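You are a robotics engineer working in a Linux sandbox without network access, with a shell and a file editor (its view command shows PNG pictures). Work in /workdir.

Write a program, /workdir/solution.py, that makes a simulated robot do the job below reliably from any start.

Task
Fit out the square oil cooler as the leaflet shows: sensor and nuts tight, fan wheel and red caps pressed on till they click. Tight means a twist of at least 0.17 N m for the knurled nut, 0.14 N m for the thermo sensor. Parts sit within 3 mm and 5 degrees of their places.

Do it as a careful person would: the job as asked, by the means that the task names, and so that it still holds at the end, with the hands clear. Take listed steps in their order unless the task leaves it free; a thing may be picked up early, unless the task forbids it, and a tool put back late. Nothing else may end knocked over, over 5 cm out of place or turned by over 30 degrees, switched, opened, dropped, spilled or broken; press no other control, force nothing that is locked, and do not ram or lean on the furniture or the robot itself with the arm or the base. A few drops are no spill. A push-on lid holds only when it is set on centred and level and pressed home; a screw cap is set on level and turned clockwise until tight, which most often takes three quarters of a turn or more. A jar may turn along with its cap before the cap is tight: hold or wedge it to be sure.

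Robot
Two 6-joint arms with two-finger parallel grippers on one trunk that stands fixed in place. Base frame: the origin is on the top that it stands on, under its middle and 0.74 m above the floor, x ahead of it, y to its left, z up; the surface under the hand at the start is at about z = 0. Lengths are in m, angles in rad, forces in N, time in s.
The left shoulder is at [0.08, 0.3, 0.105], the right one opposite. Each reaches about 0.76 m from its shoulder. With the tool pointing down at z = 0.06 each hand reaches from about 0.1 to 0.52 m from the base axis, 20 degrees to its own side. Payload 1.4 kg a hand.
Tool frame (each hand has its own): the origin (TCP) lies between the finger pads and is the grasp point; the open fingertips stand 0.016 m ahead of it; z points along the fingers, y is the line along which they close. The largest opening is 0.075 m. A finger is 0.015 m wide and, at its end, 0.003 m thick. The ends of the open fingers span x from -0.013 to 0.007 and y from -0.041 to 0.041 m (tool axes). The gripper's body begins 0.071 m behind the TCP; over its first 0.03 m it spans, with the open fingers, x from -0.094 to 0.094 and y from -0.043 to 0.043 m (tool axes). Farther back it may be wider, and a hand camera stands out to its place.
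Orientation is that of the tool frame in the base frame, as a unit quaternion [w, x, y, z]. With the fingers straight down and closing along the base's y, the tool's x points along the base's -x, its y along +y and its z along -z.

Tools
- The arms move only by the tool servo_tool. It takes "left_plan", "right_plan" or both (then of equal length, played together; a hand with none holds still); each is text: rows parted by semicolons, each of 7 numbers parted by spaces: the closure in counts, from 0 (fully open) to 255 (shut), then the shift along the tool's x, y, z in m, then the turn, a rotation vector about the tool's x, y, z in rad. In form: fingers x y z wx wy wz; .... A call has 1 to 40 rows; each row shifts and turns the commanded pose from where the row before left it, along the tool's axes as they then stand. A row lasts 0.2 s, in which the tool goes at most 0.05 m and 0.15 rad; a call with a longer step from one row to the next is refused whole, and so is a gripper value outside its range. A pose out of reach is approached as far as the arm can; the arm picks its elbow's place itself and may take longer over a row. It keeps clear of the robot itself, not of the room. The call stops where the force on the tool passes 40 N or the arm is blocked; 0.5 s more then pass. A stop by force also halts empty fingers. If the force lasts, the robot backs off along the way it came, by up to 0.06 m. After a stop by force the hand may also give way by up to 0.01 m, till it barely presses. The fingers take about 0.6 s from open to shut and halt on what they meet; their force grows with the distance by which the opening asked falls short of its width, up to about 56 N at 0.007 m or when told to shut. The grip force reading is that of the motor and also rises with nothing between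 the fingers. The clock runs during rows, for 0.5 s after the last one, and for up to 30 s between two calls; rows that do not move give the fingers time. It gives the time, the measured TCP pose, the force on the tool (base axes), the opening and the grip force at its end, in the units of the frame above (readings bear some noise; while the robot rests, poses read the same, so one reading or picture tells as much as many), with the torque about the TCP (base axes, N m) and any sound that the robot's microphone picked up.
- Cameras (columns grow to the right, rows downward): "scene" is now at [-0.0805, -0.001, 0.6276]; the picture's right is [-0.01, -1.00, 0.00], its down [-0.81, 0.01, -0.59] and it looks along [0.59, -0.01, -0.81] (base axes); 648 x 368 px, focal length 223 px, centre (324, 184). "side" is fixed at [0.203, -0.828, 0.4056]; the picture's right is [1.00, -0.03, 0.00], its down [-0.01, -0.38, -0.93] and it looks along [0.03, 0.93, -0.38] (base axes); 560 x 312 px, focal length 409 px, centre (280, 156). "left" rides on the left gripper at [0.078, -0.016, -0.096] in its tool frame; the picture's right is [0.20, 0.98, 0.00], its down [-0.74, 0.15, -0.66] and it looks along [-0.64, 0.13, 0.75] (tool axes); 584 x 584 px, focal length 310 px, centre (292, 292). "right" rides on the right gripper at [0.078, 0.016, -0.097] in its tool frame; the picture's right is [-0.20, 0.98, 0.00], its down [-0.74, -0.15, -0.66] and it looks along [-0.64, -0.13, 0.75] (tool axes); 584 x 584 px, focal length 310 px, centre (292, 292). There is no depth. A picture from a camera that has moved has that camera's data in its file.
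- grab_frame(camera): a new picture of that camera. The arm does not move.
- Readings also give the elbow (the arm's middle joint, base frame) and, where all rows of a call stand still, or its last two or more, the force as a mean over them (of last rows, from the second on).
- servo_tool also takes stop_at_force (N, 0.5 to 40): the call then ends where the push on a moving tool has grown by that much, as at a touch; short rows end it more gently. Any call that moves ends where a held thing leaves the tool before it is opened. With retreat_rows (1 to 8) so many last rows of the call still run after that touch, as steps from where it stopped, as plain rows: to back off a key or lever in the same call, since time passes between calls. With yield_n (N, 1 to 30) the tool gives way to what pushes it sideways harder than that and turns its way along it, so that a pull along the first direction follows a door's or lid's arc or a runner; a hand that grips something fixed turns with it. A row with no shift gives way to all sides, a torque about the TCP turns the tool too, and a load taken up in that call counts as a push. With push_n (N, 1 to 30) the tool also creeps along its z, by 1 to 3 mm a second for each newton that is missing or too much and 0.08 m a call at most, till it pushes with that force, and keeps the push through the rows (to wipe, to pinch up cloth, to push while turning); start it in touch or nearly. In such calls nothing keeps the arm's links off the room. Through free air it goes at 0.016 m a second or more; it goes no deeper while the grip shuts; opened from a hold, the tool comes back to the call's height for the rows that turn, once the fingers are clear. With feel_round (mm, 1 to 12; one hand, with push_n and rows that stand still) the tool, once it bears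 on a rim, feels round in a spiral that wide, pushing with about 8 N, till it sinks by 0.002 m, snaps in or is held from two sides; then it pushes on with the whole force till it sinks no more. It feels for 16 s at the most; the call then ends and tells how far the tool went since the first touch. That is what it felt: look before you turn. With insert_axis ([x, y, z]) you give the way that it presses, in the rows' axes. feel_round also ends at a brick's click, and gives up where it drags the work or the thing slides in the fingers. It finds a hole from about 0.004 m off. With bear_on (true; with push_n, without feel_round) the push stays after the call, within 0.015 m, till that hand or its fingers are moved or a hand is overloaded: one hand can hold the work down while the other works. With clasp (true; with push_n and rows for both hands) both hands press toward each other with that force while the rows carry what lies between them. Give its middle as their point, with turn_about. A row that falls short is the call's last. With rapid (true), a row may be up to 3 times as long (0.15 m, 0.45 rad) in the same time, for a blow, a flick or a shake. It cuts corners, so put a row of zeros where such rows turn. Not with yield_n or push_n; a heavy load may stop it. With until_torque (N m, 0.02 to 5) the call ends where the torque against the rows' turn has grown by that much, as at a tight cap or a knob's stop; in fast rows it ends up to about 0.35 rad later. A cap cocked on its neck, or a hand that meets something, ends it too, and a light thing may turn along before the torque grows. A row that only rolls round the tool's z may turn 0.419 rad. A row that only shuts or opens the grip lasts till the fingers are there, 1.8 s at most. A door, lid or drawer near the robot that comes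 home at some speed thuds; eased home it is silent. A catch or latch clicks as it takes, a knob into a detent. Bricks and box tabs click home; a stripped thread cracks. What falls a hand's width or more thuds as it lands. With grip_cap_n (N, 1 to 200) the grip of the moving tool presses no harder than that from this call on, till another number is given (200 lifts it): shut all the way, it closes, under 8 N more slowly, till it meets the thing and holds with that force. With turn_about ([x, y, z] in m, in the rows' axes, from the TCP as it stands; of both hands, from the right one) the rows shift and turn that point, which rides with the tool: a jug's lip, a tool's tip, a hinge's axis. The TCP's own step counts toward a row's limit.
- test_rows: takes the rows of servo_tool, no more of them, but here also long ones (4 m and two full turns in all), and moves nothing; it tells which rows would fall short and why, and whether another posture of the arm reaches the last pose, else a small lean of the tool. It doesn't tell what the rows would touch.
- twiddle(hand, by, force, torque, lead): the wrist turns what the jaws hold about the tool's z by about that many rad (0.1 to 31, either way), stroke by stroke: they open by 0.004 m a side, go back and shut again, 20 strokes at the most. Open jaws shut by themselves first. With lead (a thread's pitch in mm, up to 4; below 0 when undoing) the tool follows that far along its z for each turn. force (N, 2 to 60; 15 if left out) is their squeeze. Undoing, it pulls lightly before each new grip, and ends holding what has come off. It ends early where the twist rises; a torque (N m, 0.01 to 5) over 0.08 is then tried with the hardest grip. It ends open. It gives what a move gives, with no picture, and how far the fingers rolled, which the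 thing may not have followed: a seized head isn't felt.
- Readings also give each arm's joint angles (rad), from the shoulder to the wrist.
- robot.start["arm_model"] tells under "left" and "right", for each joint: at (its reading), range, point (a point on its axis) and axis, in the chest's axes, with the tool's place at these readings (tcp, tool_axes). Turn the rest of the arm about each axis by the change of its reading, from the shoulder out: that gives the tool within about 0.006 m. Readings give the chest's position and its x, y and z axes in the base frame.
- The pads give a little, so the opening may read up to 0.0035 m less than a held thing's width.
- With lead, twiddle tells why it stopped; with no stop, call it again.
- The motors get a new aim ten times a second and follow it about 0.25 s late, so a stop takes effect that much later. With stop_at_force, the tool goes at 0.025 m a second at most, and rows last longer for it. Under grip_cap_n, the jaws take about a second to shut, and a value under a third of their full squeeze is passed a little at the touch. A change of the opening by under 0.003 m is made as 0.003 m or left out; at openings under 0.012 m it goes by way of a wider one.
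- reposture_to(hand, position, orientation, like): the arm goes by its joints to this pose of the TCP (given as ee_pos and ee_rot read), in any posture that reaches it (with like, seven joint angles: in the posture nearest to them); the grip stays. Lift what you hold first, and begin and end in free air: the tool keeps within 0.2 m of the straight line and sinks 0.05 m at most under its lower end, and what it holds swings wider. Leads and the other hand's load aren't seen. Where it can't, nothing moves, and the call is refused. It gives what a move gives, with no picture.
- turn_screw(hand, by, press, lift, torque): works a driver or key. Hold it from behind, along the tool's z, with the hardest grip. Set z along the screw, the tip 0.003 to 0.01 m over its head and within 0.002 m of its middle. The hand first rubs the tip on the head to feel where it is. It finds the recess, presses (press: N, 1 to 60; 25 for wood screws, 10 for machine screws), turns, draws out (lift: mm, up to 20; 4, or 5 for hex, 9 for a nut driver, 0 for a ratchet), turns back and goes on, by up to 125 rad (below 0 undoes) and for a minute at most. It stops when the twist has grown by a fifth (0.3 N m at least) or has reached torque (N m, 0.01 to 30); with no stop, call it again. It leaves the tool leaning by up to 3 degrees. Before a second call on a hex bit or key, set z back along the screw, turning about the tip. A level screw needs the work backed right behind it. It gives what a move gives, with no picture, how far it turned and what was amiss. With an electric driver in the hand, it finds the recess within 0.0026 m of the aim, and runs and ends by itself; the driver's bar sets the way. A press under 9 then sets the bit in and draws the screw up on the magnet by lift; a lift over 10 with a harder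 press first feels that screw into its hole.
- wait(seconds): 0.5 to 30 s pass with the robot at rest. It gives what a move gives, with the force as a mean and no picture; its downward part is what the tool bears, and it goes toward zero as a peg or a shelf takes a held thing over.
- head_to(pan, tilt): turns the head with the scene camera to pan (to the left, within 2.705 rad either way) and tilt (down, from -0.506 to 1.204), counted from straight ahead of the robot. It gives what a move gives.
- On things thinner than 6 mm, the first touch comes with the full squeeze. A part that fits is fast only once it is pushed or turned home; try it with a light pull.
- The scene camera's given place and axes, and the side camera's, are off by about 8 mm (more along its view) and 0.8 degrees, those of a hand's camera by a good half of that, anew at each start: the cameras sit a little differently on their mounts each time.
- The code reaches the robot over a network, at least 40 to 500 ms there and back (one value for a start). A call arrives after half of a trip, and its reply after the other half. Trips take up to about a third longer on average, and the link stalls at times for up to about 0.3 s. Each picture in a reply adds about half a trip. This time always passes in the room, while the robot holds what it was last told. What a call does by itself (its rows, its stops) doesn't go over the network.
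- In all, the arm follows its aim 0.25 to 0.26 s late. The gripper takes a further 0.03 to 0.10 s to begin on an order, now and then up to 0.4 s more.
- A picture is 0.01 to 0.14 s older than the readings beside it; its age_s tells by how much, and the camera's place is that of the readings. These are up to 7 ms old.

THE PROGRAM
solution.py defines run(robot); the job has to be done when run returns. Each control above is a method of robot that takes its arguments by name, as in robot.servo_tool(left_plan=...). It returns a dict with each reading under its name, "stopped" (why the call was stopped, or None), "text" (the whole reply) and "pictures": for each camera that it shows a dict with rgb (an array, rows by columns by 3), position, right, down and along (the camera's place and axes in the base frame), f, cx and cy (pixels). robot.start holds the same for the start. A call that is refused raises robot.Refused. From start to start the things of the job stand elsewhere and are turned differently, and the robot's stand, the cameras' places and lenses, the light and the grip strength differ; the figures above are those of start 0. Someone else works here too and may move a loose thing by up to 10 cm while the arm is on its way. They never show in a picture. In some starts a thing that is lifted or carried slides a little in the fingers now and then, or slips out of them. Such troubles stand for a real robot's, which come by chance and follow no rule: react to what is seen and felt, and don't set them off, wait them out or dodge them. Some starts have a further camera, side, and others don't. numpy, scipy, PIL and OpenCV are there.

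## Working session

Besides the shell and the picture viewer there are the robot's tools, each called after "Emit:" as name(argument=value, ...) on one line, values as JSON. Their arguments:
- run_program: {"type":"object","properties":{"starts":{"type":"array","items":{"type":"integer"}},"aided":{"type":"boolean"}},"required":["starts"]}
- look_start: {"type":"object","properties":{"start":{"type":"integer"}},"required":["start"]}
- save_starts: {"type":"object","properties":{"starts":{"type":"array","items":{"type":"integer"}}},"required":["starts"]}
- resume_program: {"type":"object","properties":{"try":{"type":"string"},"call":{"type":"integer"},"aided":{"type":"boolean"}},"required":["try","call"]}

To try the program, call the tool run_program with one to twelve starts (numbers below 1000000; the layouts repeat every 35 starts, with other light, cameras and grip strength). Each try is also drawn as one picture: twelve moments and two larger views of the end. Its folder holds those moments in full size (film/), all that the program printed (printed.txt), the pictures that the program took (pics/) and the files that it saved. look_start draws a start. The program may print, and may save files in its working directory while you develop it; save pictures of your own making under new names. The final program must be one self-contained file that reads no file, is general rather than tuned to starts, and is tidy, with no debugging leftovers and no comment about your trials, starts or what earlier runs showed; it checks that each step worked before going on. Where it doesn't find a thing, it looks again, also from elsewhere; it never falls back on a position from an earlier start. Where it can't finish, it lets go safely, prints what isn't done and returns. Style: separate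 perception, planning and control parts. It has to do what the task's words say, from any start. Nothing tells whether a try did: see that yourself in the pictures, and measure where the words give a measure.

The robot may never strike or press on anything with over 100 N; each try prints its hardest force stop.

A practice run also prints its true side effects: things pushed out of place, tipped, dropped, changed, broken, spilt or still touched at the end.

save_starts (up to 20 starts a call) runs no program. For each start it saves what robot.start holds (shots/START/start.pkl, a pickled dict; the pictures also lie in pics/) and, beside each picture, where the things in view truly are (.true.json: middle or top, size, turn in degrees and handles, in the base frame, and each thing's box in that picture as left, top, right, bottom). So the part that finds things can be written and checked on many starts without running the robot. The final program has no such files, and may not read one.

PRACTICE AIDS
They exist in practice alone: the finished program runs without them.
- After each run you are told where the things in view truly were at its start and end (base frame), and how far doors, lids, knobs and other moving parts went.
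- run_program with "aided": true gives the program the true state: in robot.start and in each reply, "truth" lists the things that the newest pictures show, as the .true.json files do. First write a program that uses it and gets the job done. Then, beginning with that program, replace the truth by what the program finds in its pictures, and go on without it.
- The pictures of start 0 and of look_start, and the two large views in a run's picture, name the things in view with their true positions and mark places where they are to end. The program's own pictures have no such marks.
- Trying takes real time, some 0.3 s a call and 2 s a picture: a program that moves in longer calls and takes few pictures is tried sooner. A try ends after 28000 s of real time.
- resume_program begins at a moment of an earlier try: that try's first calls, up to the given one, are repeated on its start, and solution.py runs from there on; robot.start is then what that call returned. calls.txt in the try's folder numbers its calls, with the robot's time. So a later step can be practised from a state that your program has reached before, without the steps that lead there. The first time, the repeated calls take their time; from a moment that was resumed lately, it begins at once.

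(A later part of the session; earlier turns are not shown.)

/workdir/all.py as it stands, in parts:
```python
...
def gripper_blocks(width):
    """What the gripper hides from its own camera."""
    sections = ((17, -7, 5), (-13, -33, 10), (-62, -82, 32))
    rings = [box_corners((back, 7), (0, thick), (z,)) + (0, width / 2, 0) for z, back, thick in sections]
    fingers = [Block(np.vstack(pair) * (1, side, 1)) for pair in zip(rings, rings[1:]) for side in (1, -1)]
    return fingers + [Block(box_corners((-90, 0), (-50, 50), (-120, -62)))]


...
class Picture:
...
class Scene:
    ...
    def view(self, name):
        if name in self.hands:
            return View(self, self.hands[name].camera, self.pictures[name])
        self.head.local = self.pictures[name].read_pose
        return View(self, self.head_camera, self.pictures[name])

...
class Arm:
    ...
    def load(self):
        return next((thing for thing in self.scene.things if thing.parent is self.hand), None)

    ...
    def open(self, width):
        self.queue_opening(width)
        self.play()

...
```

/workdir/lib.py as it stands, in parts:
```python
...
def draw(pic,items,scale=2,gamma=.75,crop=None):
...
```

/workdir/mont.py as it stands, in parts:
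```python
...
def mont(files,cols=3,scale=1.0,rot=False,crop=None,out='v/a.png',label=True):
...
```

Emit:
run_program(starts=[0,1,6,7,8,9,11,12,14,19,27,29], aided=true)

```text
start 0: the program ran to its end; ended at 887 s after 465 calls; force stops 0; side effects: none; picture: runs/019_start0/film.png
truly, at the start (base frame, m): square oil cooler middle [0.262, 0.125, 0.069], turned 180.0 degrees; fan shroud middle [0.276, 0.411, 0.03], turned -175.0 degrees; fan motor middle [0.445, 0.263, 0.02], turned 154.0 degrees; fan guard middle [0.243, -0.223, 0.009], turned 75.0 degrees; rubber spacer middle [0.459, 0.041, 0.006], turned -30.0 degrees; rubber spacer middle [0.352, -0.054, 0.006], turned 100.0 degrees; rubber spacer middle [0.316, -0.013, 0.006], turned -168.0 degrees; rubber spacer middle [0.404, -0.021, 0.006], turned -141.0 degrees; fan wheel middle [0.497, 0.45, 0.012], turned -87.0 degrees; knurled nut middle [0.475, 0.173, 0.008], turned -56.0 degrees; knurled nut middle [0.418, -0.341, 0.008], turned 57.0 degrees; knurled nut middle [0.487, 0.108, 0.008], turned 65.0 degrees; knurled nut middle [0.452, -0.266, 0.008], turned -95.0 degrees; port cap middle [0.246, 0.289, 0.008], turned -82.0 degrees; port cap middle [0.191, -0.036, 0.008], turned -151.0 degrees; thermo sensor middle [0.386, -0.292, 0.018], turned 96.0 degrees
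truly, at the end (base frame, m): square oil cooler middle [0.262, 0.124, 0.069], turned -180.0 degrees; fan shroud middle [0.261, 0.123, 0.087], turned 180.0 degrees; fan motor middle [0.262, 0.124, 0.081], turned 124.0 degrees; fan guard middle [0.262, 0.125, 0.126], turned 90.0 degrees; rubber spacer middle [0.334, 0.053, 0.051], turned -27.0 degrees; rubber spacer middle [0.19, 0.052, 0.051], turned 79.0 degrees; rubber spacer middle [0.19, 0.196, 0.051], turned -145.0 degrees; rubber spacer middle [0.333, 0.196, 0.051], turned -129.0 degrees; fan wheel middle [0.261, 0.125, 0.101], turned -143.0 degrees; knurled nut middle [0.19, 0.196, 0.129], turned -125.0 degrees; knurled nut middle [0.334, 0.052, 0.135], turned 118.0 degrees; knurled nut middle [0.19, 0.052, 0.135], turned 35.0 degrees; knurled nut middle [0.334, 0.196, 0.135], turned -37.0 degrees; port cap middle [0.148, 0.164, 0.059], turned -103.0 degrees; port cap middle [0.376, 0.164, 0.059], turned -111.0 degrees; thermo sensor middle [0.148, 0.084, 0.065], turned 170.0 degrees
Trying again: the port cap does not click.
Trying again: the fingers did not get hold of the knurled nut.
The oil cooler is fitted out.
calls 465 views 95 real s 2079

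start 1: the program ran to its end; ended at 885 s after 437 calls; force stops 0; side effects: none; picture: runs/019_start1/film.png
truly, at the start (base frame, m): square oil cooler middle [0.246, 0.086, 0.069], turned 98.0 degrees; fan shroud middle [0.303, 0.39, 0.03], turned -91.0 degrees; fan motor middle [0.47, 0.257, 0.02], turned 43.0 degrees; fan guard middle [0.268, -0.236, 0.009], turned -2.0 degrees; rubber spacer middle [0.382, 0.135, 0.006], turned -169.0 degrees; rubber spacer middle [0.283, -0.12, 0.006], turned -97.0 degrees; rubber spacer middle [0.64, -0.232, 0.006], turned -155.0 degrees; rubber spacer middle [0.395, 0.018, 0.006], turned 116.0 degrees; fan wheel middle [0.551, 0.426, 0.012], turned -47.0 degrees; knurled nut middle [0.555, -0.173, 0.008], turned -30.0 degrees; knurled nut middle [0.417, -0.117, 0.008], turned 164.0 degrees; knurled nut middle [0.479, -0.16, 0.008], turned -39.0 degrees; knurled nut middle [0.413, -0.234, 0.008], turned -175.0 degrees; port cap middle [0.475, 0.008, 0.008], turned 128.0 degrees; port cap middle [0.485, 0.167, 0.008], turned 96.0 degrees; thermo sensor middle [0.453, 0.093, 0.018], turned -76.0 degrees
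truly, at the end (base frame, m): square oil cooler middle [0.246, 0.086, 0.069], turned 98.0 degrees; fan shroud middle [0.247, 0.086, 0.087], turned -172.0 degrees; fan motor middle [0.247, 0.086, 0.081], turned 1.0 degrees; fan guard middle [0.247, 0.086, 0.126], turned 8.0 degrees; rubber spacer middle [0.166, 0.147, 0.051], turned 154.0 degrees; rubber spacer middle [0.185, 0.006, 0.051], turned -68.0 degrees; rubber spacer middle [0.328, 0.025, 0.051], turned -118.0 degrees; rubber spacer middle [0.308, 0.168, 0.051], turned 120.0 degrees; fan wheel middle [0.246, 0.087, 0.101], turned -115.0 degrees; knurled nut middle [0.328, 0.025, 0.135], turned -31.0 degrees; knurled nut middle [0.165, 0.148, 0.129], turned 150.0 degrees; knurled nut middle [0.308, 0.167, 0.135], turned 10.0 degrees; knurled nut middle [0.185, 0.005, 0.135], turned -118.0 degrees; port cap middle [0.302, -0.021, 0.059], turned 135.0 degrees; port cap middle [0.271, 0.205, 0.059], turned -166.0 degrees; thermo sensor middle [0.191, 0.194, 0.065], turned -41.0 degrees
Trying again: the rubber spacer is not where it was.
The oil cooler is fitted out.
calls 437 views 94 real s 1893

start 6: the program ran to its end; ended at 1157 s after 627 calls; force stops 0; side effects: none; picture: runs/019_start6/film.png
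truly, at the start (base frame, m): square oil cooler middle [0.289, 0.125, 0.069], turned -83.0 degrees; fan shroud middle [0.225, 0.427, 0.03], turned -180.0 degrees; fan motor middle [0.484, 0.361, 0.02], turned 133.0 degrees; fan guard middle [0.239, -0.177, 0.009], turned -83.0 degrees; rubber spacer middle [0.48, 0.012, 0.006], turned -68.0 degrees; rubber spacer middle [0.498, 0.073, 0.006], turned -55.0 degrees; rubber spacer middle [0.521, -0.218, 0.006], turned 9.0 degrees; rubber spacer middle [0.419, -0.121, 0.006], turned -81.0 degrees; fan wheel middle [0.488, 0.498, 0.012], turned -119.0 degrees; knurled nut middle [0.616, -0.176, 0.008], turned -107.0 degrees; knurled nut middle [0.486, -0.17, 0.008], turned 94.0 degrees; knurled nut middle [0.42, -0.279, 0.008], turned -159.0 degrees; knurled nut middle [0.474, -0.127, 0.008], turned 171.0 degrees; port cap middle [0.454, 0.257, 0.008], turned 124.0 degrees; port cap middle [0.341, 0.378, 0.008], turned 120.0 degrees; thermo sensor middle [0.619, -0.245, 0.018], turned 152.0 degrees
truly, at the end (base frame, m): square oil cooler middle [0.289, 0.125, 0.069], turned -83.0 degrees; fan shroud middle [0.29, 0.125, 0.087], turned 97.0 degrees; fan motor middle [0.29, 0.125, 0.081], turned 110.0 degrees; fan guard middle [0.29, 0.125, 0.126], turned -83.0 degrees; rubber spacer middle [0.226, 0.045, 0.051], turned -69.0 degrees; rubber spacer middle [0.37, 0.063, 0.051], turned 44.0 degrees; rubber spacer middle [0.352, 0.205, 0.051], turned -69.0 degrees; fan wheel middle [0.29, 0.126, 0.101], turned -177.0 degrees; knurled nut middle [0.53, 0.202, 0.01], turned 121.0 degrees; knurled nut middle [0.209, 0.188, 0.129], turned 93.0 degrees; knurled nut middle [0.227, 0.045, 0.135], turned -92.0 degrees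; knurled nut middle [0.255, 0.199, 0.053], turned 87.0 degrees; port cap middle [0.263, 0.007, 0.059], turned 71.0 degrees; port cap middle [0.235, 0.233, 0.059], turned 86.0 degrees; thermo sensor middle [0.343, 0.017, 0.065], turned -153.0 degrees; scrap tray middle [0.3, -0.36, 0.013], turned -90.0 degrees
Trying again: the rubber spacer is not where it was.
Trying again: the rubber spacer needs another grip.
Trying again: the rubber spacer is not where it was.
Trying again: the fan guard is not where it was.
Trying again: the knurled nut is not home.
Trying again: the knurled nut is not where it was.
Trying again: the knurled nut does not go on.
Trying again: the knurled nut is not home.
Trying again: the knurled nut is not where it was.
Trying again: the knurled nut is not where it was.
Trying again: the knurled nut is not where it was.
Giving up: the knurled nut is not where it was.
Not done: knurled nut, knurled nut.
calls 627 views 142 real s 2910

start 7: the program ran to its end; ended at 1062 s after 529 calls; force stops 0; side effects: none; picture: runs/019_start7/film.png
truly, at the start (base frame, m): square oil cooler middle [0.243, 0.28, 0.069], turned -103.0 degrees; fan shroud middle [0.347, 0.647, 0.03], turned -172.0 degrees; fan motor middle [0.347, 0.501, 0.02], turned 146.0 degrees; fan guard middle [0.196, 0.019, 0.009], turned -6.0 degrees; rubber spacer middle [0.484, 0.247, 0.006], turned -83.0 degrees; rubber spacer middle [0.471, 0.022, 0.006], turned 137.0 degrees; rubber spacer middle [0.34, -0.006, 0.006], turned -25.0 degrees; rubber spacer middle [0.364, 0.082, 0.006], turned -104.0 degrees; fan wheel middle [0.62, 0.613, 0.012], turned -78.0 degrees; knurled nut middle [0.347, -0.071, 0.008], turned 101.0 degrees; knurled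 nut middle [0.525, -0.039, 0.008], turned -178.0 degrees; knurled nut middle [0.4, 0.242, 0.008], turned 165.0 degrees; knurled nut middle [0.604, -0.042, 0.008], turned -132.0 degrees; port cap middle [0.412, 0.291, 0.008], turned -84.0 degrees; port cap middle [0.474, 0.347, 0.008], turned -44.0 degrees; thermo sensor middle [0.616, 0.013, 0.018], turned -133.0 degrees
truly, at the end (base frame, m): square oil cooler middle [0.243, 0.279, 0.069], turned -103.0 degrees; fan shroud middle [0.243, 0.279, 0.087], turned 167.0 degrees; fan motor middle [0.243, 0.28, 0.081], turned 104.0 degrees; fan guard middle [0.243, 0.279, 0.126], turned 77.0 degrees; rubber spacer middle [0.298, 0.193, 0.051], turned -55.0 degrees; rubber spacer middle [0.329, 0.334, 0.051], turned 167.0 degrees; rubber spacer middle [0.189, 0.365, 0.051], turned 81.0 degrees; rubber spacer middle [0.157, 0.225, 0.051], turned -106.0 degrees; fan wheel middle [0.242, 0.279, 0.101], turned -86.0 degrees; knurled nut middle [0.189, 0.366, 0.135], turned 179.0 degrees; knurled nut middle [0.298, 0.193, 0.135], turned -171.0 degrees; knurled nut middle [0.157, 0.225, 0.129], turned 59.0 degrees; knurled nut middle [0.329, 0.334, 0.135], turned -29.0 degrees; port cap middle [0.179, 0.177, 0.059], turned -147.0 degrees; port cap middle [0.229, 0.399, 0.059], turned -75.0 degrees; thermo sensor middle [0.257, 0.159, 0.065], turned -83.0 degrees
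Trying again: the thermo sensor needs another grip.
Trying again: the fingers did not get hold of the thermo sensor.
Trying again: the fingers did not get hold of the thermo sensor.
Trying again: the fingers did not get hold of the thermo sensor.
Trying again: the fan wheel slipped out of the fingers.
Trying again: the fingers did not get hold of the knurled nut.
Trying again: the fingers did not get hold of the knurled nut.
The oil cooler is fitted out.
calls 529 views 108 real s 2384

start 8: the program ran to its end; ended at 1185 s after 580 calls; force stops 0; side effects: fan nut3 on the floor; picture: runs/019_start8/film.png
truly, at the start (base frame, m): square oil cooler middle [0.29, 0.301, 0.069], turned -11.0 degrees; fan shroud middle [0.293, 0.533, 0.03], turned 94.0 degrees; fan motor middle [0.485, 0.349, 0.02], turned -92.0 degrees; fan guard middle [0.209, -0.115, 0.009], turned 68.0 degrees; rubber spacer middle [0.633, -0.064, 0.006], turned 10.0 degrees; rubber spacer middle [0.42, -0.094, 0.006], turned -93.0 degrees; rubber spacer middle [0.45, -0.22, 0.006], turned 138.0 degrees; rubber spacer middle [0.464, 0.054, 0.006], turned 100.0 degrees; fan wheel middle [0.49, 0.567, 0.012], turned 173.0 degrees; knurled nut middle [0.226, 0.122, 0.008], turned 27.0 degrees; knurled nut middle [0.192, 0.031, 0.008], turned -175.0 degrees; knurled nut middle [0.412, 0.079, 0.008], turned -41.0 degrees; knurled nut middle [0.518, -0.196, 0.008], turned 134.0 degrees; port cap middle [0.162, 0.123, 0.008], turned -143.0 degrees; port cap middle [0.344, 0.143, 0.008], turned 15.0 degrees; thermo sensor middle [0.306, 0.084, 0.018], turned -23.0 degrees
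truly, at the end (base frame, m): square oil cooler middle [0.29, 0.301, 0.069], turned -10.0 degrees; fan shroud middle [0.29, 0.302, 0.087], turned 79.0 degrees; fan motor middle [0.289, 0.302, 0.081], turned -112.0 degrees; fan guard middle [0.289, 0.3, 0.125], turned 170.0 degrees; rubber spacer middle [0.374, 0.359, 0.051], turned 111.0 degrees; rubber spacer middle [0.232, 0.386, 0.051], turned -19.0 degrees; rubber spacer middle [0.347, 0.217, 0.051], turned -163.0 degrees; rubber spacer middle [0.206, 0.244, 0.051], turned 128.0 degrees; fan wheel middle [0.29, 0.303, 0.101], turned 144.0 degrees; knurled nut middle [0.206, 0.244, 0.129], turned -16.0 degrees; knurled nut middle [0.232, 0.385, 0.135], turned -75.0 degrees; knurled nut middle [0.347, 0.217, 0.135], turned -32.0 degrees; knurled nut middle [0.742, 0.687, -0.728], turned -90.0 degrees; port cap middle [0.395, 0.241, 0.059], turned -81.0 degrees; port cap middle [0.171, 0.283, 0.06], turned 65.0 degrees; thermo sensor middle [0.409, 0.32, 0.065], turned 30.0 degrees
Trying again: the port cap is not where it was.
Trying again: there is no free way for the arm.
Trying again: the knurled nut is not home.
Trying again: the knurled nut is not to be found.
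Trying again: the knurled nut is not to be found.
Trying again: the knurled nut is not to be found.
Trying again: the knurled nut is not to be found.
Giving up: the knurled nut is not to be found.
Not done: knurled nut.
calls 580 views 149 real s 2397

start 9: the program ran to its end; ended at 473 s after 230 calls; force stops 0; side effects: none; picture: runs/019_start9/film.png
truly, at the start (base frame, m): square oil cooler middle [0.299, 0.277, 0.069], turned -74.0 degrees; fan shroud middle [0.18, 0.556, 0.03], turned -109.0 degrees; fan motor middle [0.472, 0.385, 0.02], turned -79.0 degrees; fan guard middle [0.208, -0.035, 0.009], turned -153.0 degrees; rubber spacer middle [0.624, 0.015, 0.006], turned -22.0 degrees; rubber spacer middle [0.398, 0.061, 0.006], turned -173.0 degrees; rubber spacer middle [0.446, -0.01, 0.006], turned 25.0 degrees; rubber spacer middle [0.57, -0.09, 0.006], turned 7.0 degrees; fan wheel middle [0.578, 0.642, 0.012], turned 101.0 degrees; knurled nut middle [0.484, 0.145, 0.008], turned -84.0 degrees; knurled nut middle [0.482, 0.045, 0.008], turned -132.0 degrees; knurled nut middle [0.391, 0.009, 0.008], turned 61.0 degrees; knurled nut middle [0.549, -0.023, 0.008], turned -150.0 degrees; port cap middle [0.478, 0.297, 0.008], turned 49.0 degrees; port cap middle [0.332, 0.511, 0.008], turned -111.0 degrees; thermo sensor middle [0.348, 0.082, 0.018], turned 165.0 degrees
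truly, at the end (base frame, m): square oil cooler middle [0.295, 0.279, 0.069], turned -70.0 degrees; fan shroud middle [0.18, 0.556, 0.03], turned -109.0 degrees; fan motor middle [0.472, 0.385, 0.02], turned -79.0 degrees; fan guard middle [0.208, -0.035, 0.009], turned -153.0 degrees; rubber spacer middle [0.624, 0.015, 0.006], turned -22.0 degrees; rubber spacer middle [0.202, 0.323, 0.051], turned -102.0 degrees; rubber spacer middle [0.479, -0.102, 0.006], turned 26.0 degrees; rubber spacer middle [0.265, 0.181, 0.051], turned 25.0 degrees; fan wheel middle [0.578, 0.642, 0.012], turned 101.0 degrees; knurled nut middle [0.484, 0.145, 0.008], turned -84.0 degrees; knurled nut middle [0.482, 0.045, 0.008], turned -132.0 degrees; knurled nut middle [0.391, 0.009, 0.008], turned 61.0 degrees; knurled nut middle [0.549, -0.023, 0.008], turned -150.0 degrees; port cap middle [0.296, 0.158, 0.059], turned 16.0 degrees; port cap middle [0.218, 0.373, 0.059], turned -121.0 degrees; thermo sensor middle [0.371, 0.186, 0.065], turned 176.0 degrees
Trying again: the rubber spacer is not where it was.
Trying again: the rubber spacer is not where it was.
Trying again: the rubber spacer is not home.
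Trying again: the fingers did not get hold of the rubber spacer.
Trying again: the fingers did not get hold of the rubber spacer.
Trying again: the fingers did not get hold of the rubber spacer.
Trying again: the fingers did not get hold of the rubber spacer.
Giving up: the fingers did not get hold of the rubber spacer.
Not done: rubber spacer, rubber spacer, rubber spacer, fan shroud, fan motor, fan wheel, fan guard, knurled nut, knurled nut, knurled nut, knurled nut.
calls 230 views 48 real s 788

start 11: the program ran to its end; ended at 1156 s after 531 calls; force stops 0; side effects: none; picture: runs/019_start11/film.png
truly, at the start (base frame, m): square oil cooler middle [0.222, 0.241, 0.069], turned 81.0 degrees; fan shroud middle [0.138, 0.497, 0.03], turned -173.0 degrees; fan motor middle [0.421, 0.361, 0.02], turned 168.0 degrees; fan guard middle [0.217, -0.06, 0.009], turned 163.0 degrees; rubber spacer middle [0.293, -0.194, 0.006], turned 4.0 degrees; rubber spacer middle [0.442, -0.266, 0.006], turned 25.0 degrees; rubber spacer middle [0.398, -0.104, 0.006], turned 103.0 degrees; rubber spacer middle [0.508, -0.126, 0.006], turned 83.0 degrees; fan wheel middle [0.439, 0.523, 0.012], turned 123.0 degrees; knurled nut middle [0.368, -0.016, 0.008], turned -52.0 degrees; knurled nut middle [0.428, 0.081, 0.008], turned -177.0 degrees; knurled nut middle [0.419, 0.193, 0.008], turned -127.0 degrees; knurled nut middle [0.626, -0.058, 0.008], turned 96.0 degrees; port cap middle [0.499, 0.011, 0.008], turned 14.0 degrees; port cap middle [0.437, -0.167, 0.008], turned 110.0 degrees; thermo sensor middle [0.369, 0.277, 0.018], turned -50.0 degrees
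truly, at the end (base frame, m): square oil cooler middle [0.223, 0.24, 0.069], turned 81.0 degrees; fan shroud middle [0.224, 0.24, 0.087], turned 81.0 degrees; fan motor middle [0.224, 0.241, 0.081], turned 138.0 degrees; fan guard middle [0.223, 0.241, 0.126], turned 171.0 degrees; rubber spacer middle [0.282, 0.158, 0.051], turned 37.0 degrees; rubber spacer middle [0.306, 0.3, 0.051], turned -24.0 degrees; fan wheel middle [0.225, 0.241, 0.101], turned 73.0 degrees; knurled nut middle [0.306, 0.3, 0.135], turned -14.0 degrees; knurled nut middle [0.14, 0.181, 0.135], turned 153.0 degrees; knurled nut middle [0.164, 0.323, 0.129], turned 166.0 degrees; knurled nut middle [0.282, 0.158, 0.135], turned 106.0 degrees; port cap middle [0.281, 0.346, 0.059], turned 54.0 degrees; port cap middle [0.244, 0.121, 0.059], turned 130.0 degrees; thermo sensor middle [0.202, 0.359, 0.065], turned -69.0 degrees; scrap tray middle [0.3, -0.31, 0.013], turned -90.0 degrees; burnt insulator middle [0.42, -0.31, 0.016], turned 90.0 degrees
Trying again: the rubber spacer is not home.
Trying again: the knurled nut is not where it was.
Trying again: the knurled nut is not home.
The oil cooler is fitted out.
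calls 531 views 107 real s 2547

start 12: the program ran to its end; ended at 1040 s after 565 calls; force stops 0; side effects: none; picture: runs/019_start12/film.png
truly, at the start (base frame, m): square oil cooler middle [0.291, 0.187, 0.069], turned -97.0 degrees; fan shroud middle [0.195, 0.463, 0.03], turned -152.0 degrees; fan motor middle [0.462, 0.26, 0.02], turned -62.0 degrees; fan guard middle [0.195, -0.085, 0.009], turned -149.0 degrees; rubber spacer middle [0.434, 0.182, 0.006], turned 134.0 degrees; rubber spacer middle [0.447, -0.101, 0.006], turned -58.0 degrees; rubber spacer middle [0.423, -0.155, 0.006], turned 115.0 degrees; rubber spacer middle [0.412, -0.007, 0.006], turned -77.0 degrees; fan wheel middle [0.59, 0.502, 0.012], turned -95.0 degrees; knurled nut middle [0.384, -0.111, 0.008], turned -78.0 degrees; knurled nut middle [0.489, -0.154, 0.008], turned -141.0 degrees; knurled nut middle [0.688, -0.078, 0.008], turned 55.0 degrees; knurled nut middle [0.34, -0.212, 0.008], turned 148.0 degrees; port cap middle [0.429, 0.075, 0.008], turned -64.0 degrees; port cap middle [0.476, 0.371, 0.008], turned 138.0 degrees; thermo sensor middle [0.466, 0.01, 0.018], turned -118.0 degrees
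truly, at the end (base frame, m): square oil cooler middle [0.291, 0.186, 0.069], turned -97.0 degrees; fan shroud middle [0.292, 0.186, 0.087], turned 173.0 degrees; fan motor middle [0.292, 0.186, 0.081], turned -58.0 degrees; fan guard middle [0.291, 0.187, 0.126], turned -97.0 degrees; rubber spacer middle [0.372, 0.249, 0.051], turned -15.0 degrees; rubber spacer middle [0.355, 0.106, 0.051], turned 155.0 degrees; rubber spacer middle [0.211, 0.124, 0.051], turned -109.0 degrees; fan wheel middle [0.291, 0.186, 0.101], turned -141.0 degrees; knurled nut middle [0.228, 0.266, 0.129], turned -97.0 degrees; knurled nut middle [0.371, 0.249, 0.135], turned -99.0 degrees; knurled nut middle [0.445, 0.148, 0.008], turned -126.0 degrees; knurled nut middle [0.211, 0.123, 0.135], turned -151.0 degrees; port cap middle [0.238, 0.078, 0.059], turned -101.0 degrees; thermo sensor middle [0.317, 0.068, 0.065], turned -97.0 degrees; scrap tray middle [0.3, -0.31, 0.013], turned -90.0 degrees; burnt insulator middle [0.42, -0.31, 0.016], turned 90.0 degrees
Trying again: the rubber spacer is not where it was.
Trying again: the knurled nut is not home.
Trying again: the knurled nut is not where it was.
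Trying again: the knurled nut is not where it was.
Trying again: the knurled nut is not where it was.
Trying again: the knurled nut is not where it was.
Giving up: the knurled nut is not where it was.
Not done: knurled nut.
calls 565 views 122 real s 2277

start 14: the program ran to its end; ended at 1177 s after 492 calls; force stops 0; side effects: none; picture: runs/019_start14/film.png
truly, at the start (base frame, m): square oil cooler middle [0.259, 0.121, 0.069], turned -91.0 degrees; fan shroud middle [0.227, 0.48, 0.03], turned 60.0 degrees; fan motor middle [0.4, 0.324, 0.02], turned 174.0 degrees; fan guard middle [0.257, -0.138, 0.009], turned -167.0 degrees; rubber spacer middle [0.404, -0.043, 0.006], turned -53.0 degrees; rubber spacer middle [0.624, -0.113, 0.006], turned -130.0 degrees; rubber spacer middle [0.446, -0.234, 0.006], turned -66.0 degrees; rubber spacer middle [0.533, -0.095, 0.006], turned 36.0 degrees; fan wheel middle [0.578, 0.467, 0.012], turned -131.0 degrees; knurled nut middle [0.467, -0.105, 0.008], turned 80.0 degrees; knurled nut middle [0.618, -0.182, 0.008], turned -98.0 degrees; knurled nut middle [0.394, 0.029, 0.008], turned -57.0 degrees; knurled nut middle [0.252, -0.265, 0.008], turned -164.0 degrees; port cap middle [0.388, 0.152, 0.008], turned -59.0 degrees; port cap middle [0.167, 0.309, 0.008], turned -106.0 degrees; thermo sensor middle [0.38, 0.228, 0.018], turned -102.0 degrees
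truly, at the end (base frame, m): square oil cooler middle [0.26, 0.121, 0.069], turned -90.0 degrees; fan shroud middle [0.227, 0.48, 0.03], turned 60.0 degrees; fan motor middle [0.4, 0.324, 0.02], turned 174.0 degrees; fan guard middle [0.257, -0.138, 0.009], turned -167.0 degrees; rubber spacer middle [0.189, 0.193, 0.051], turned 6.0 degrees; rubber spacer middle [0.188, 0.049, 0.075], turned -82.0 degrees; rubber spacer middle [0.188, 0.049, 0.051], turned 4.0 degrees; rubber spacer middle [0.188, 0.049, 0.063], turned 64.0 degrees; fan wheel middle [0.578, 0.467, 0.012], turned -131.0 degrees; knurled nut middle [0.467, -0.105, 0.008], turned 80.0 degrees; knurled nut middle [0.618, -0.182, 0.008], turned -98.0 degrees; knurled nut middle [0.394, 0.029, 0.008], turned -57.0 degrees; knurled nut middle [0.252, -0.265, 0.008], turned -164.0 degrees; port cap middle [0.22, 0.007, 0.059], turned -99.0 degrees; port cap middle [0.221, 0.235, 0.059], turned 173.0 degrees; thermo sensor middle [0.3, 0.007, 0.065], turned -35.0 degrees
Trying again: the thermo sensor is not where it was.
Trying again: the rubber spacer is not home.
Trying again: the rubber spacer is not home.
Trying again: the fingers did not get hold of the rubber spacer.
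Trying again: the rubber spacer is not home.
Trying again: the rubber spacer is not home.
Trying again: the rubber spacer is not home.
Trying again: the rubber spacer is not where it was.
Trying again: the rubber spacer is not to be found.
Trying again: the rubber spacer is not to be found.
Trying again: the rubber spacer is not to be found.
Trying again: the rubber spacer is not to be found.
Trying again: the rubber spacer is not to be found.
Giving up: the rubber spacer is not to be found.
Not done: rubber spacer, rubber spacer, fan shroud, fan motor, fan wheel, fan guard, knurled nut, knurled nut, knurled nut, knurled nut.
calls 492 views 134 real s 1858

start 19: the program ran to its end; ended at 873 s after 470 calls; force stops 0; side effects: none; picture: runs/019_start19/film.png
truly, at the start (base frame, m): square oil cooler middle [0.262, 0.325, 0.069], turned 104.0 degrees; fan shroud middle [0.286, 0.609, 0.03], turned -101.0 degrees; fan motor middle [0.461, 0.448, 0.02], turned -82.0 degrees; fan guard middle [0.203, -0.006, 0.009], turned 150.0 degrees; rubber spacer middle [0.342, 0.076, 0.006], turned 35.0 degrees; rubber spacer middle [0.466, 0.147, 0.006], turned 54.0 degrees; rubber spacer middle [0.394, -0.151, 0.006], turned 36.0 degrees; rubber spacer middle [0.485, -0.111, 0.006], turned 127.0 degrees; fan wheel middle [0.489, 0.631, 0.012], turned -145.0 degrees; knurled nut middle [0.341, 0.125, 0.008], turned -180.0 degrees; knurled nut middle [0.534, 0.025, 0.008], turned 73.0 degrees; knurled nut middle [0.357, -0.08, 0.008], turned 161.0 degrees; knurled nut middle [0.482, 0.075, 0.008], turned -161.0 degrees; port cap middle [0.461, 0.344, 0.008], turned -68.0 degrees; port cap middle [0.48, 0.27, 0.008], turned 33.0 degrees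; thermo sensor middle [0.591, 0.022, 0.018], turned -140.0 degrees
truly, at the end (base frame, m): square oil cooler middle [0.262, 0.326, 0.069], turned 104.0 degrees; fan shroud middle [0.262, 0.325, 0.087], turned -166.0 degrees; fan motor middle [0.262, 0.325, 0.081], turned -97.0 degrees; fan guard middle [0.261, 0.326, 0.126], turned -166.0 degrees; rubber spacer middle [0.174, 0.378, 0.051], turned 159.0 degrees; rubber spacer middle [0.21, 0.238, 0.051], turned 63.0 degrees; rubber spacer middle [0.349, 0.274, 0.051], turned 168.0 degrees; fan wheel middle [0.262, 0.326, 0.101], turned 179.0 degrees; knurled nut middle [0.174, 0.377, 0.129], turned -179.0 degrees; knurled nut middle [0.349, 0.274, 0.135], turned 97.0 degrees; knurled nut middle [0.313, 0.413, 0.135], turned -125.0 degrees; knurled nut middle [0.21, 0.238, 0.135], turned -158.0 degrees; port cap middle [0.272, 0.446, 0.059], turned -32.0 degrees; port cap middle [0.329, 0.225, 0.059], turned 16.0 degrees; thermo sensor middle [0.194, 0.426, 0.065], turned -156.0 degrees; scrap tray middle [0.3, -0.21, 0.013], turned -90.0 degrees
Trying again: the fan wheel is not where it was.
The oil cooler is fitted out.
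calls 470 views 94 real s 2112

start 27: the program ran to its end; ended at 1555 s after 766 calls; force stops 0; side effects: none; picture: runs/019_start27/film.png
truly, at the start (base frame, m): square oil cooler middle [0.275, 0.24, 0.069], turned -90.0 degrees; fan shroud middle [0.169, 0.539, 0.03], turned -77.0 degrees; fan motor middle [0.419, 0.248, 0.02], turned 15.0 degrees; fan guard middle [0.169, -0.089, 0.009], turned -2.0 degrees; rubber spacer middle [0.325, -0.144, 0.006], turned -96.0 degrees; rubber spacer middle [0.442, 0.024, 0.006], turned 81.0 degrees; rubber spacer middle [0.416, -0.037, 0.006], turned 128.0 degrees; rubber spacer middle [0.463, -0.106, 0.006], turned 125.0 degrees; fan wheel middle [0.521, 0.585, 0.012], turned -40.0 degrees; knurled nut middle [0.563, -0.101, 0.008], turned 112.0 degrees; knurled nut middle [0.546, -0.017, 0.008], turned -22.0 degrees; knurled nut middle [0.187, 0.066, 0.008], turned -27.0 degrees; knurled nut middle [0.263, 0.026, 0.008], turned -70.0 degrees; port cap middle [0.299, 0.452, 0.008], turned 113.0 degrees; port cap middle [0.452, 0.181, 0.008], turned -4.0 degrees; thermo sensor middle [0.381, 0.026, 0.018], turned -144.0 degrees
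truly, at the end (base frame, m): square oil cooler middle [0.275, 0.24, 0.069], turned -90.0 degrees; fan shroud middle [0.276, 0.24, 0.087], turned -180.0 degrees; fan motor middle [0.275, 0.239, 0.081], turned -65.0 degrees; fan guard middle [0.275, 0.241, 0.126], turned 90.0 degrees; rubber spacer middle [0.347, 0.312, 0.051], turned -36.0 degrees; rubber spacer middle [0.203, 0.312, 0.051], turned 151.0 degrees; rubber spacer middle [0.203, 0.168, 0.051], turned 125.0 degrees; rubber spacer middle [0.347, 0.168, 0.051], turned 143.0 degrees; fan wheel middle [0.274, 0.239, 0.101], turned -93.0 degrees; knurled nut middle [0.347, 0.312, 0.129], turned 120.0 degrees; knurled nut middle [0.475, 0.341, 0.01], turned -53.0 degrees; knurled nut middle [0.203, 0.312, 0.129], turned 5.0 degrees; knurled nut middle [0.203, 0.168, 0.135], turned -58.0 degrees; port cap middle [0.235, 0.126, 0.059], turned -35.0 degrees; thermo sensor middle [0.315, 0.126, 0.065], turned -109.0 degrees; scrap tray middle [0.25, -0.26, 0.013], turned -90.0 degrees
Trying again: the rubber spacer is not where it was.
Trying again: the knurled nut is not home.
Trying again: the knurled nut is not where it was.
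Trying again: the knurled nut is not home.
Trying again: the knurled nut is not where it was.
Trying again: the knurled nut is not where it was.
Trying again: the knurled nut is not to be found.
Trying again: the knurled nut slipped out of the fingers.
Trying again: the knurled nut is not home.
Trying again: the knurled nut is not home.
Trying again: the knurled nut does not go on.
Trying again: the knurled nut is not home.
Trying again: the knurled nut slipped out of the fingers.
Trying again: the knurled nut is not to be found.
Trying again: the knurled nut is not where it was.
Giving up: the knurled nut is not where it was.
Not done: knurled nut, knurled nut.
calls 766 views 174 real s 3277

start 29: the program ran to its end; ended at 337 s after 164 calls; force stops 0; side effects: fan switch is still touched; picture: runs/019_start29/film.png
truly, at the start (base frame, m): square oil cooler middle [0.325, 0.29, 0.069], turned -90.0 degrees; fan shroud middle [0.218, 0.572, 0.03], turned -56.0 degrees; fan motor middle [0.466, 0.4, 0.02], turned -87.0 degrees; fan guard middle [0.217, 0.01, 0.009], turned 127.0 degrees; rubber spacer middle [0.454, 0.182, 0.006], turned 18.0 degrees; rubber spacer middle [0.498, 0.283, 0.006], turned -170.0 degrees; rubber spacer middle [0.474, 0.235, 0.006], turned 51.0 degrees; rubber spacer middle [0.469, 0.128, 0.006], turned -167.0 degrees; fan wheel middle [0.526, 0.616, 0.012], turned -138.0 degrees; knurled nut middle [0.46, 0.021, 0.008], turned -44.0 degrees; knurled nut middle [0.578, 0.044, 0.008], turned -94.0 degrees; knurled nut middle [0.401, 0.057, 0.008], turned -98.0 degrees; knurled nut middle [0.557, -0.027, 0.008], turned 123.0 degrees; port cap middle [0.366, 0.587, 0.008], turned -76.0 degrees; port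 cap middle [0.446, 0.325, 0.008], turned -72.0 degrees; thermo sensor middle [0.665, 0.015, 0.018], turned 36.0 degrees
truly, at the end (base frame, m): square oil cooler middle [0.325, 0.29, 0.069], turned -90.0 degrees; fan shroud middle [0.218, 0.572, 0.03], turned -56.0 degrees; fan motor middle [0.466, 0.4, 0.02], turned -87.0 degrees; fan guard middle [0.217, 0.01, 0.009], turned 127.0 degrees; rubber spacer middle [0.454, 0.182, 0.006], turned 18.0 degrees; rubber spacer middle [0.498, 0.283, 0.006], turned -170.0 degrees; rubber spacer middle [0.474, 0.235, 0.006], turned 51.0 degrees; rubber spacer middle [0.469, 0.128, 0.006], turned -167.0 degrees; fan wheel middle [0.526, 0.616, 0.012], turned -138.0 degrees; knurled nut middle [0.46, 0.021, 0.008], turned -44.0 degrees; knurled nut middle [0.578, 0.044, 0.008], turned -94.0 degrees; knurled nut middle [0.401, 0.057, 0.008], turned -98.0 degrees; knurled nut middle [0.557, -0.027, 0.008], turned 123.0 degrees; port cap middle [0.366, 0.587, 0.008], turned -76.0 degrees; port cap middle [0.446, 0.325, 0.008], turned -72.0 degrees; thermo sensor middle [0.364, 0.174, 0.091], turned 80.0 degrees
Trying again: the thermo sensor needs another grip.
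Trying again: the fingers did not get hold of the thermo sensor.
Trying again: the thermo sensor does not go on.
Trying again: the thermo sensor does not go on.
Trying again: there is no way to move the thermo sensor.
Trying again: there is no way to move the thermo sensor.
Trying again: there is no way to move the thermo sensor.
Giving up: there is no way to move the thermo sensor.
The hands are not clear: there is no way to move the thermo sensor.
Not done: thermo sensor, port cap, port cap, rubber spacer, rubber spacer, rubber spacer, rubber spacer, fan shroud, fan motor, fan wheel, fan guard, knurled nut, knurled nut, knurled nut, knurled nut.
calls 164 views 34 real s 591
```

```bash
cd /workdir; cat > ctx.sh <<'E'
#!/bin/bash
# ctx.sh run pattern nth before [after] : compact log round the nth match
n=$(grep -n "$2" runs/$1/out.txt | sed -n "${3}p" | cut -d: -f1)
sed -n "$((n-$4)),$((n+${5:-0}))p" runs/$1/out.txt | grep -vE "${X:-^    (oil cooler|fan shroud|fan motor|fan guard) (ok|NO)}" | sed -E 's/; the commanded.*//; s/ +/ /g; s/ servo//; s/, /,/g; s/\[ /[/g; s/\| tilt/t/; s/ yaw [-0-9.]+$//; s/.until_torque.:/T/; s/,.rapid.: True//; s/.grip_cap_n.:/G/; s/\((left|right) hand\)//; s/pic (l|r)[a-z]+ view/view/; s/ sup / /; s/share //; s/\] \[[-0-9.,]+\] w/] w/; s/ t[0-9]+ / /' | sed -z 's/\n lag/ lag/g; s/\(view [0-9]*\)\n/\1/g' | cut -c1-${W:-170}
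E
chmod +x ctx.sh; for s in 8 12 6; do ./ctx.sh 019_start$s "nut is not home" 1 28; echo; done
```

```text
 lag [0.8 -0.6 -1.1]
#445 l 7 p [370. 363.4 165. ] F [0.3,0.9,1.0] w 23.1 21.8  lag [3.8 0.3 4.4]
#446 l 17 p [369.4 365.3 163.4] F [2.4,-1.7,-1.0] w 23.1 21.8 
#447 l 3 p [366.8 364. 175.9] F [-1.1,-1.9,-3.2] w 23.1 21.4  lag [0.6 1.1 -0.9]
#448 l 4 p [366.3 364.3 172. ] F [0.0,-1.3,1.0] w 23.1 21.9  lag [-0.4 0.5 0.4]
#449 view 99 knurled nut ok 0.68 0.82 sur 0.6 d[-0.5 0.3 -0.1] (371.6 366.1 142.4 t 0.3 0.2 yaw 49.9) true [378. 362.] z[142. 159.] tilt 2
#450 l 2 p [366.8 364.2 170.6] F [0.0,-0.9,0.8] w 23.1 21.1  lag [0.3 -0.4 1. ]
#451 l 7 p [369.4 365.2 163.7] F [1.6,0.6,1.4] w 23.1 21.6  lag [3. 0.7 2.4]
#452 l 2 p [371.3 363.7 163.3] F [0.8,1.4,3.9] w 23.1 21.9  lag [5.7 0.5 8.9]
#453 l 2 p [369.6 363.5 166.2] F [-0.2,0.8,-3.0] w 23.1 21.4  lag [3.9 0.3 2.9]
RELEASE (4.0 1.4 15.8 t -1.2 -0.6 yaw 59.8)
#454 l 1 p [369.6 363.6 166.5] F [1.2,0.3,-0.9] w 34.1 0.1 ['heard: thud']
#455 l 3 p [365.9 362.5 181.8] F [-2.3,0.6,-2.0] w 34.1 0.1 ['heard: thud']
#456 view 100 knurled nut NO 0.28 1.00 sur 5.3 d[0. 0. 0.] (371.7 365.1 127.0 t 0.1 -0.1 yaw 49.5) true [232. 385.] z[127. 143.] tilt 0
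PRINT Trying again: the knurled nut is not home.

 lag [2.4 1.9 6.5]
#500 r 17 p [355. 100.7 157. ] F [-0.5,-0.8,0.5] w 23.0 25.1 
#501 r 3 p [352.6 98.4 167.5] F [-3.1,-5.1,-3.1] w 23.0 25.0  lag [0.5 -0.1 0.3]
#502 r 4 p [352.9 99.8 160.2] F [0.0,-1.3,0.7] w 23.0 24.8  lag [-0.5 -0.4 -2.1]
#503 view 103 knurled nut ok 0.56 0.81 sur 0.3 d[-0.1 -0.1 0.1] (359.5 108.6 141.3 t -0.0 0.4 yaw 33.2) true [359. 110.] z[140. 157.] tilt 2
#504 r 4 p [352.1 101.9 157.7] F [-1.5,-1.8,-1.0] w 23.0 25.1  lag [-0.3 0.4 -1.3]
#505 r 7 p [354.2 103.3 153.7] F [0.7,0.7,1.0] w 23.0 25.1  lag [1.9 1.8 3.2]
#506 r 17 p [354.1 103.3 153. ] F [-0.1,-1.1,0.1] w 23.0 25.0 
#507 r 2 p [353.9 104.1 152.6] F [3.0,3.5,3.5] w 23.0 24.9  lag [3.5 3.9 9.1]
#508 r 2 p [353.8 102.3 157.4] F [0.1,-1.3,-2.4] w 23.0 25.3  lag [3.3 2.2 4.6]
RELEASE (-2.8 3.2 17.3 t 0.9 -0.5 yaw 130.2)
#509 r 1 p [353.5 102.5 157.5] F [0.5,0.1,-0.3] w 34.2 0.1 
#510 r 3 p [351.1 99.1 170.7] F [-0.9,-1.3,-2.7] w 34.2 0.2 
#511 view 104 knurled nut NO 0.35 0.93 sur 4.7 d[0. 0. 0.] (356.9 108.7 127.0 t -0.0 0.0 yaw 34.1) true [371. 249.] z[127. 143.] tilt 0
PRINT Trying again: the knurled nut is not home.

 lag [-0. -0.3 5.4]
#340 l 17 p [207.1 190.8 156.2] F [-1.0,0.3,2.5] w 22.9 23.3 
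#341 l 3 p [207.8 191.4 166.3] F [-2.2,-0.3,-3.3] w 22.9 23.0  lag [1.3 -1.1 -3. ]
#342 l 3 p [207.2 194. 167.4] F [-0.4,-1.8,2.2] w 22.9 22.7  lag [0.1 0.4 3. ]
#343 view 78 knurled nut ok 0.57 0.88 sur 3.2 d[-9.1 4.2 2.9] (200.0 190.7 149.3 t 6.9 -2.7 yaw 8.5) true [210. 190.] z[143. 164.] tilt 8
#344 l 12 p [213.8 191.4 158.3] F [1.5,0.7,1.0] w 22.9 23.2  lag [-1.3 0.2 -0.2]
#345 l 6 p [216.1 189.9 153.4] F [-0.1,0.6,2.9] w 22.9 22.8  lag [1.1 -1.3 3.1]
#346 l 17 p [216.7 188.3 152.8] F [0.0,1.2,0.6] w 22.9 22.8 
#347 l 2 p [217.5 187.8 148.3] F [1.6,0.1,1.6] w 22.9 22.6  lag [3.2 -2.3 4.9]
#348 l 1 p [218.1 188.3 147.4] F [-1.8,-1.4,-3.2] w 22.9 22.9  lag [3.8 -1.8 -0.9]
RELEASE (2.4 3.9 7.4 t -0.4 -0.8 yaw 90.5)
#349 l 1 p [217.1 188.9 147.3] F [-1.2,0.6,-2.3] w 33.9 0.2 
#350 l 3 p [214.9 189.7 167.5] F [-1.6,-0.2,-3.1] w 33.9 0.1 
#351 view 79 knurled nut ok 0.47 1.00 sur 2.8 d[4. 0.6 7.1] (213.1 187.2 134.1 t 1.6 3.4 yaw 7.3) true [255. 199.] z[44. 61.] tilt 178
PRINT Trying again: the knurled nut is not home.
```

```bash
cd /workdir && X='^#.*servo|lag' ./ctx.sh 019_start8 "nut is not home" 1 110 | tail -42 | cut -c1-150; cat > show.py <<'E'
"""show.py run view[,view..] [scale] [radius]: outlines as believed after the view"""
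from dev2 import *
K={k.name:k for k in KINDS}
V_=pickle.load(open(f'runs/{sys.argv[1]}/views.pkl','rb'));ims=[]
sc=float(sys.argv[3]) if len(sys.argv)>3 else 1.5
for i in map(int,sys.argv[2].split(',')):
    v=V_[i];pic=Picture(v['pic']);best={}
    for f in v['fits']:
        if f['share']>0.03 and (f['kind'] not in best or f['support']>best[f['kind']]['support']): best[f['kind']]=f
    items=[(K[f['kind']].solids,f['frame'],[(K[n].solids,T) for n,T in f['others']]+[(gripper_blocks(v['hands'][v['name']][1]),f['tool'])]) for f in best.values()] if not os.environ.get('RAW') else []
    ims.append(draw(pic,items,sc,crop=(300,300,float(sys.argv[4])) if len(sys.argv)>4 else None))
mont(ims,int(os.environ.get('C',2)),rot=True)
E
python3 show.py 019_start8 98,99 1.4
```

```text
 fan guard ok 0.52 0.63 sur 2.5 d[-0.1 0.1 0.1] (287.2 306.7 117.7 t 0.1 0.6 yaw 169.4) true [289. 300.] z[117. 134.] tilt 0
 knurled nut ok 0.71 1.00 sur 1.0 d[0. -0.3 0.1] (229.9 390.9 127.4 t 0.2 -0.0 yaw 99.6) true [232. 385.] z[127. 143.] tilt 0
TAKE knurled nut (409.5 85.8 -0.1 t 0.0 0.0 yaw 0.0) real 1828 cpu 89
PLAN left score 0.87 lean 10 seat [72. -72. 121.] cpu 0.8
#412 view 90 knurled nut ok 0.71 1.00 sur 0.6 d[-0.1 -0.4 0.3] (409.5 85.8 -0.1 t 0.0 0.0 yaw 0.0) true [412. 79.] z[0. 16.] tilt 0
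#414 view 91 knurled nut ok 0.72 1.00 sur 0.8 d[0.1 0.4 0.2] (409.5 85.8 -0.1 t 0.0 0.0 yaw 0.0) true [412. 79.] z[0. 16.] tilt 0
PLAN left score 0.88 lean 10 seat [72. -72. 121.] cpu 0.0
#420 view 92 oil cooler ok 0.48 0.10 sur 0.3 d[0.5 0.5 -0. ] (287.6 307.5 0.1 t 0.1 -0.1 yaw -10.2) true [290. 301.] z[0. 138.] tilt 0
 fan shroud ok 0.47 0.23 sur 2.5 d[-0.9 0.5 0.7] (287.6 308.5 58.0 t -0.1 -0.0 yaw -10.4) true [290. 302.] z[57. 117.] tilt 0
 fan guard ok 0.55 0.44 sur 3.5 d[0. 0.5 -0.7] (286.8 306.7 117.6 t 0.1 0.6 yaw 169.3) true [289. 300.] z[117. 134.] tilt 0
 knurled nut ok 0.74 0.77 sur 2.4 d[-1.1 -0.5 -0.1] (345.1 223.8 159.0 t 1.7 0.1 yaw 9.3) true [347. 218.] z[159. 175.] tilt 0
#423 view 93 oil cooler ok 0.47 0.08 sur 0.5 d[0.1 0. -0.2] (287.2 307.6 0.1 t 0.1 -0.1 yaw -10.3) true [290. 301.] z[0. 138.] tilt 0
 fan shroud ok 0.49 0.21 sur 3.3 d[0. 0.7 0.7] (287.3 309.1 58.0 t -0.1 -0.1 yaw -10.6) true [290. 302.] z[57. 117.] tilt 0
 fan guard ok 0.54 0.43 sur 2.8 d[0. 0.2 -0.5] (286.4 306.6 117.6 t 0.1 0.5 yaw 169.3) true [289. 300.] z[117. 134.] tilt 0
 knurled nut ok 0.80 0.79 sur 1.9 d[-0.3 0.2 0.2] (344.7 224.1 143.7 t 1.2 -0.6 yaw 9.6) true [347. 218.] z[143. 160.] tilt 2
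RELEASE (0.7 0.2 6.7 t -0.7 -0.0 yaw 20.3)
#430 view 94 oil cooler ok 0.48 0.07 sur 1.5 d[0.4 0.1 -0.4] (286.8 307.4 0.1 t 0.1 -0.1 yaw -10.4) true [290. 301.] z[0. 138.] tilt 0
 fan shroud ok 0.52 0.20 sur 1.8 d[-0.2 -0.1 0.7] (287.1 309.1 58.1 t -0.1 -0.1 yaw -10.8) true [290. 302.] z[57. 117.] tilt 0
 fan guard ok 0.55 0.41 sur 2.2 d[-0.3 -0. -0.8] (286.3 306.4 117.6 t 0.1 0.5 yaw 169.3) true [289. 300.] z[117. 134.] tilt 0
 knurled nut ok 0.73 1.00 sur 1.2 d[0.4 -0.1 0.3] (344.9 223.3 127.0 t 0.1 -0.0 yaw 9.9) true [347. 217.] z[127. 143.] tilt 0
TAKE knurled nut (517.1 -190.1 -0.0 t -0.0 0.0 yaw -0.0) real 1875 cpu 92
PLAN left score 0.34 lean 49 seat [72. 72. 121.] cpu 0.5
#432 view 95 knurled nut ok 0.59 1.00 sur 1.9 d[1.7 0.5 4. ] (517.0 -190.0 -0.0 t -0.0 0.0 yaw -0.0) true [518. -196.] z[0. 16.] tilt 0
#434 view 96 knurled nut ok 0.60 1.00 sur 1.3 d[1.1 0.9 1.2] (517.0 -190.0 -0.0 t -0.0 0.0 yaw -0.0) true [518. -196.] z[0. 16.] tilt 0
PLAN left score 0.58 lean 49 seat [72. 72. 121.] cpu 0.0
#440 view 97 oil cooler NO 0.70 0.01 sur 0.4 d[0. 0. 0.] (286.5 307.3 0.1 t 0.1 -0.1 yaw -10.4) true [290. 301.] z[0. 138.] tilt 0
 fan shroud ok 0.39 0.09 sur 4.1 d[4.9 2.8 -0.4] (287.9 309.5 58.0 t -0.1 -0.1 yaw -10.8) true [290. 302.] z[57. 117.] tilt 0
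 fan guard ok 0.52 0.23 sur 3.4 d[1.2 -0.6 -0.2] (286.6 307.4 117.5 t 0.0 0.5 yaw 169.1) true [289. 300.] z[117. 134.] tilt 0
 knurled nut ok 0.65 0.81 sur 1.3 d[-3.4 0. 3.7] (361.6 358.7 156.5 t 3.1 0.5 yaw 49.1) true [369. 355.] z[155. 171.] tilt 0
#443 view 98 oil cooler NO 0.86 0.01 sur 1.0 d[0. -0. 0.] (287.2 307.9 0.0 t 0.1 -0.1 yaw -10.5) true [290. 301.] z[0. 138.] tilt 0
 fan shroud ok 0.47 0.09 sur 0.9 d[-0.4 0.1 -0.1] (287.9 309.7 58.0 t -0.1 -0.1 yaw -10.9) true [290. 302.] z[57. 117.] tilt 0
 fan guard ok 0.48 0.24 sur 3.2 d[-0.9 0.5 0.8] (287.1 306.7 117.5 t 0.0 0.5 yaw 169.4) true [289. 300.] z[117. 134.] tilt 0
 knurled nut ok 0.66 0.82 sur 0.5 d[-1.1 0.5 0.1] (371.1 365.0 142.6 t -0.8 0.0 yaw 49.5) true [378. 361.] z[141. 159.] tilt 3
#449 view 99 oil cooler NO 0.85 0.01 sur 1.2 d[0. 0. 0.] (287.3 307.5 0.0 t 0.1 -0.1 yaw -10.3) true [290. 301.] z[0. 138.] tilt 0
 fan shroud ok 0.47 0.10 sur 1.7 d[-0.3 0.3 0. ] (287.8 309.2 58.0 t -0.1 -0.1 yaw -10.7) true [290. 302.] z[57. 117.] tilt 0
 fan guard ok 0.56 0.23 sur 2.8 d[0.8 -0.8 1.2] (287.0 307.4 117.6 t 0.1 0.5 yaw 169.3) true [289. 300.] z[117. 134.] tilt 0
 knurled nut ok 0.68 0.82 sur 0.6 d[-0.5 0.3 -0.1] (371.6 366.1 142.4 t 0.3 0.2 yaw 49.9) true [378. 362.] z[142. 159.] tilt 2
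RELEASE (4.0 1.4 15.8 t -1.2 -0.6 yaw 59.8)
#456 view 100 fan shroud ok 0.40 0.11 sur 2.5 d[0.9 -0.9 -0.3] (288.2 308.7 58.0 t -0.1 -0.1 yaw -10.6) true [290. 302.] z[57. 117.] tilt 0
 fan guard ok 0.55 0.19 sur 1.9 d[-1.5 -0.1 -0.2] (288.0 306.9 117.6 t 0.0 0.5 yaw 169.3) true [289. 300.] z[117. 134.] tilt 0
 knurled nut NO 0.28 1.00 sur 5.3 d[0. 0. 0.] (371.7 365.1 127.0 t 0.1 -0.1 yaw 49.5) true [232. 385.] z[127. 143.] tilt 0
PRINT Trying again: the knurled nut is not home.
```

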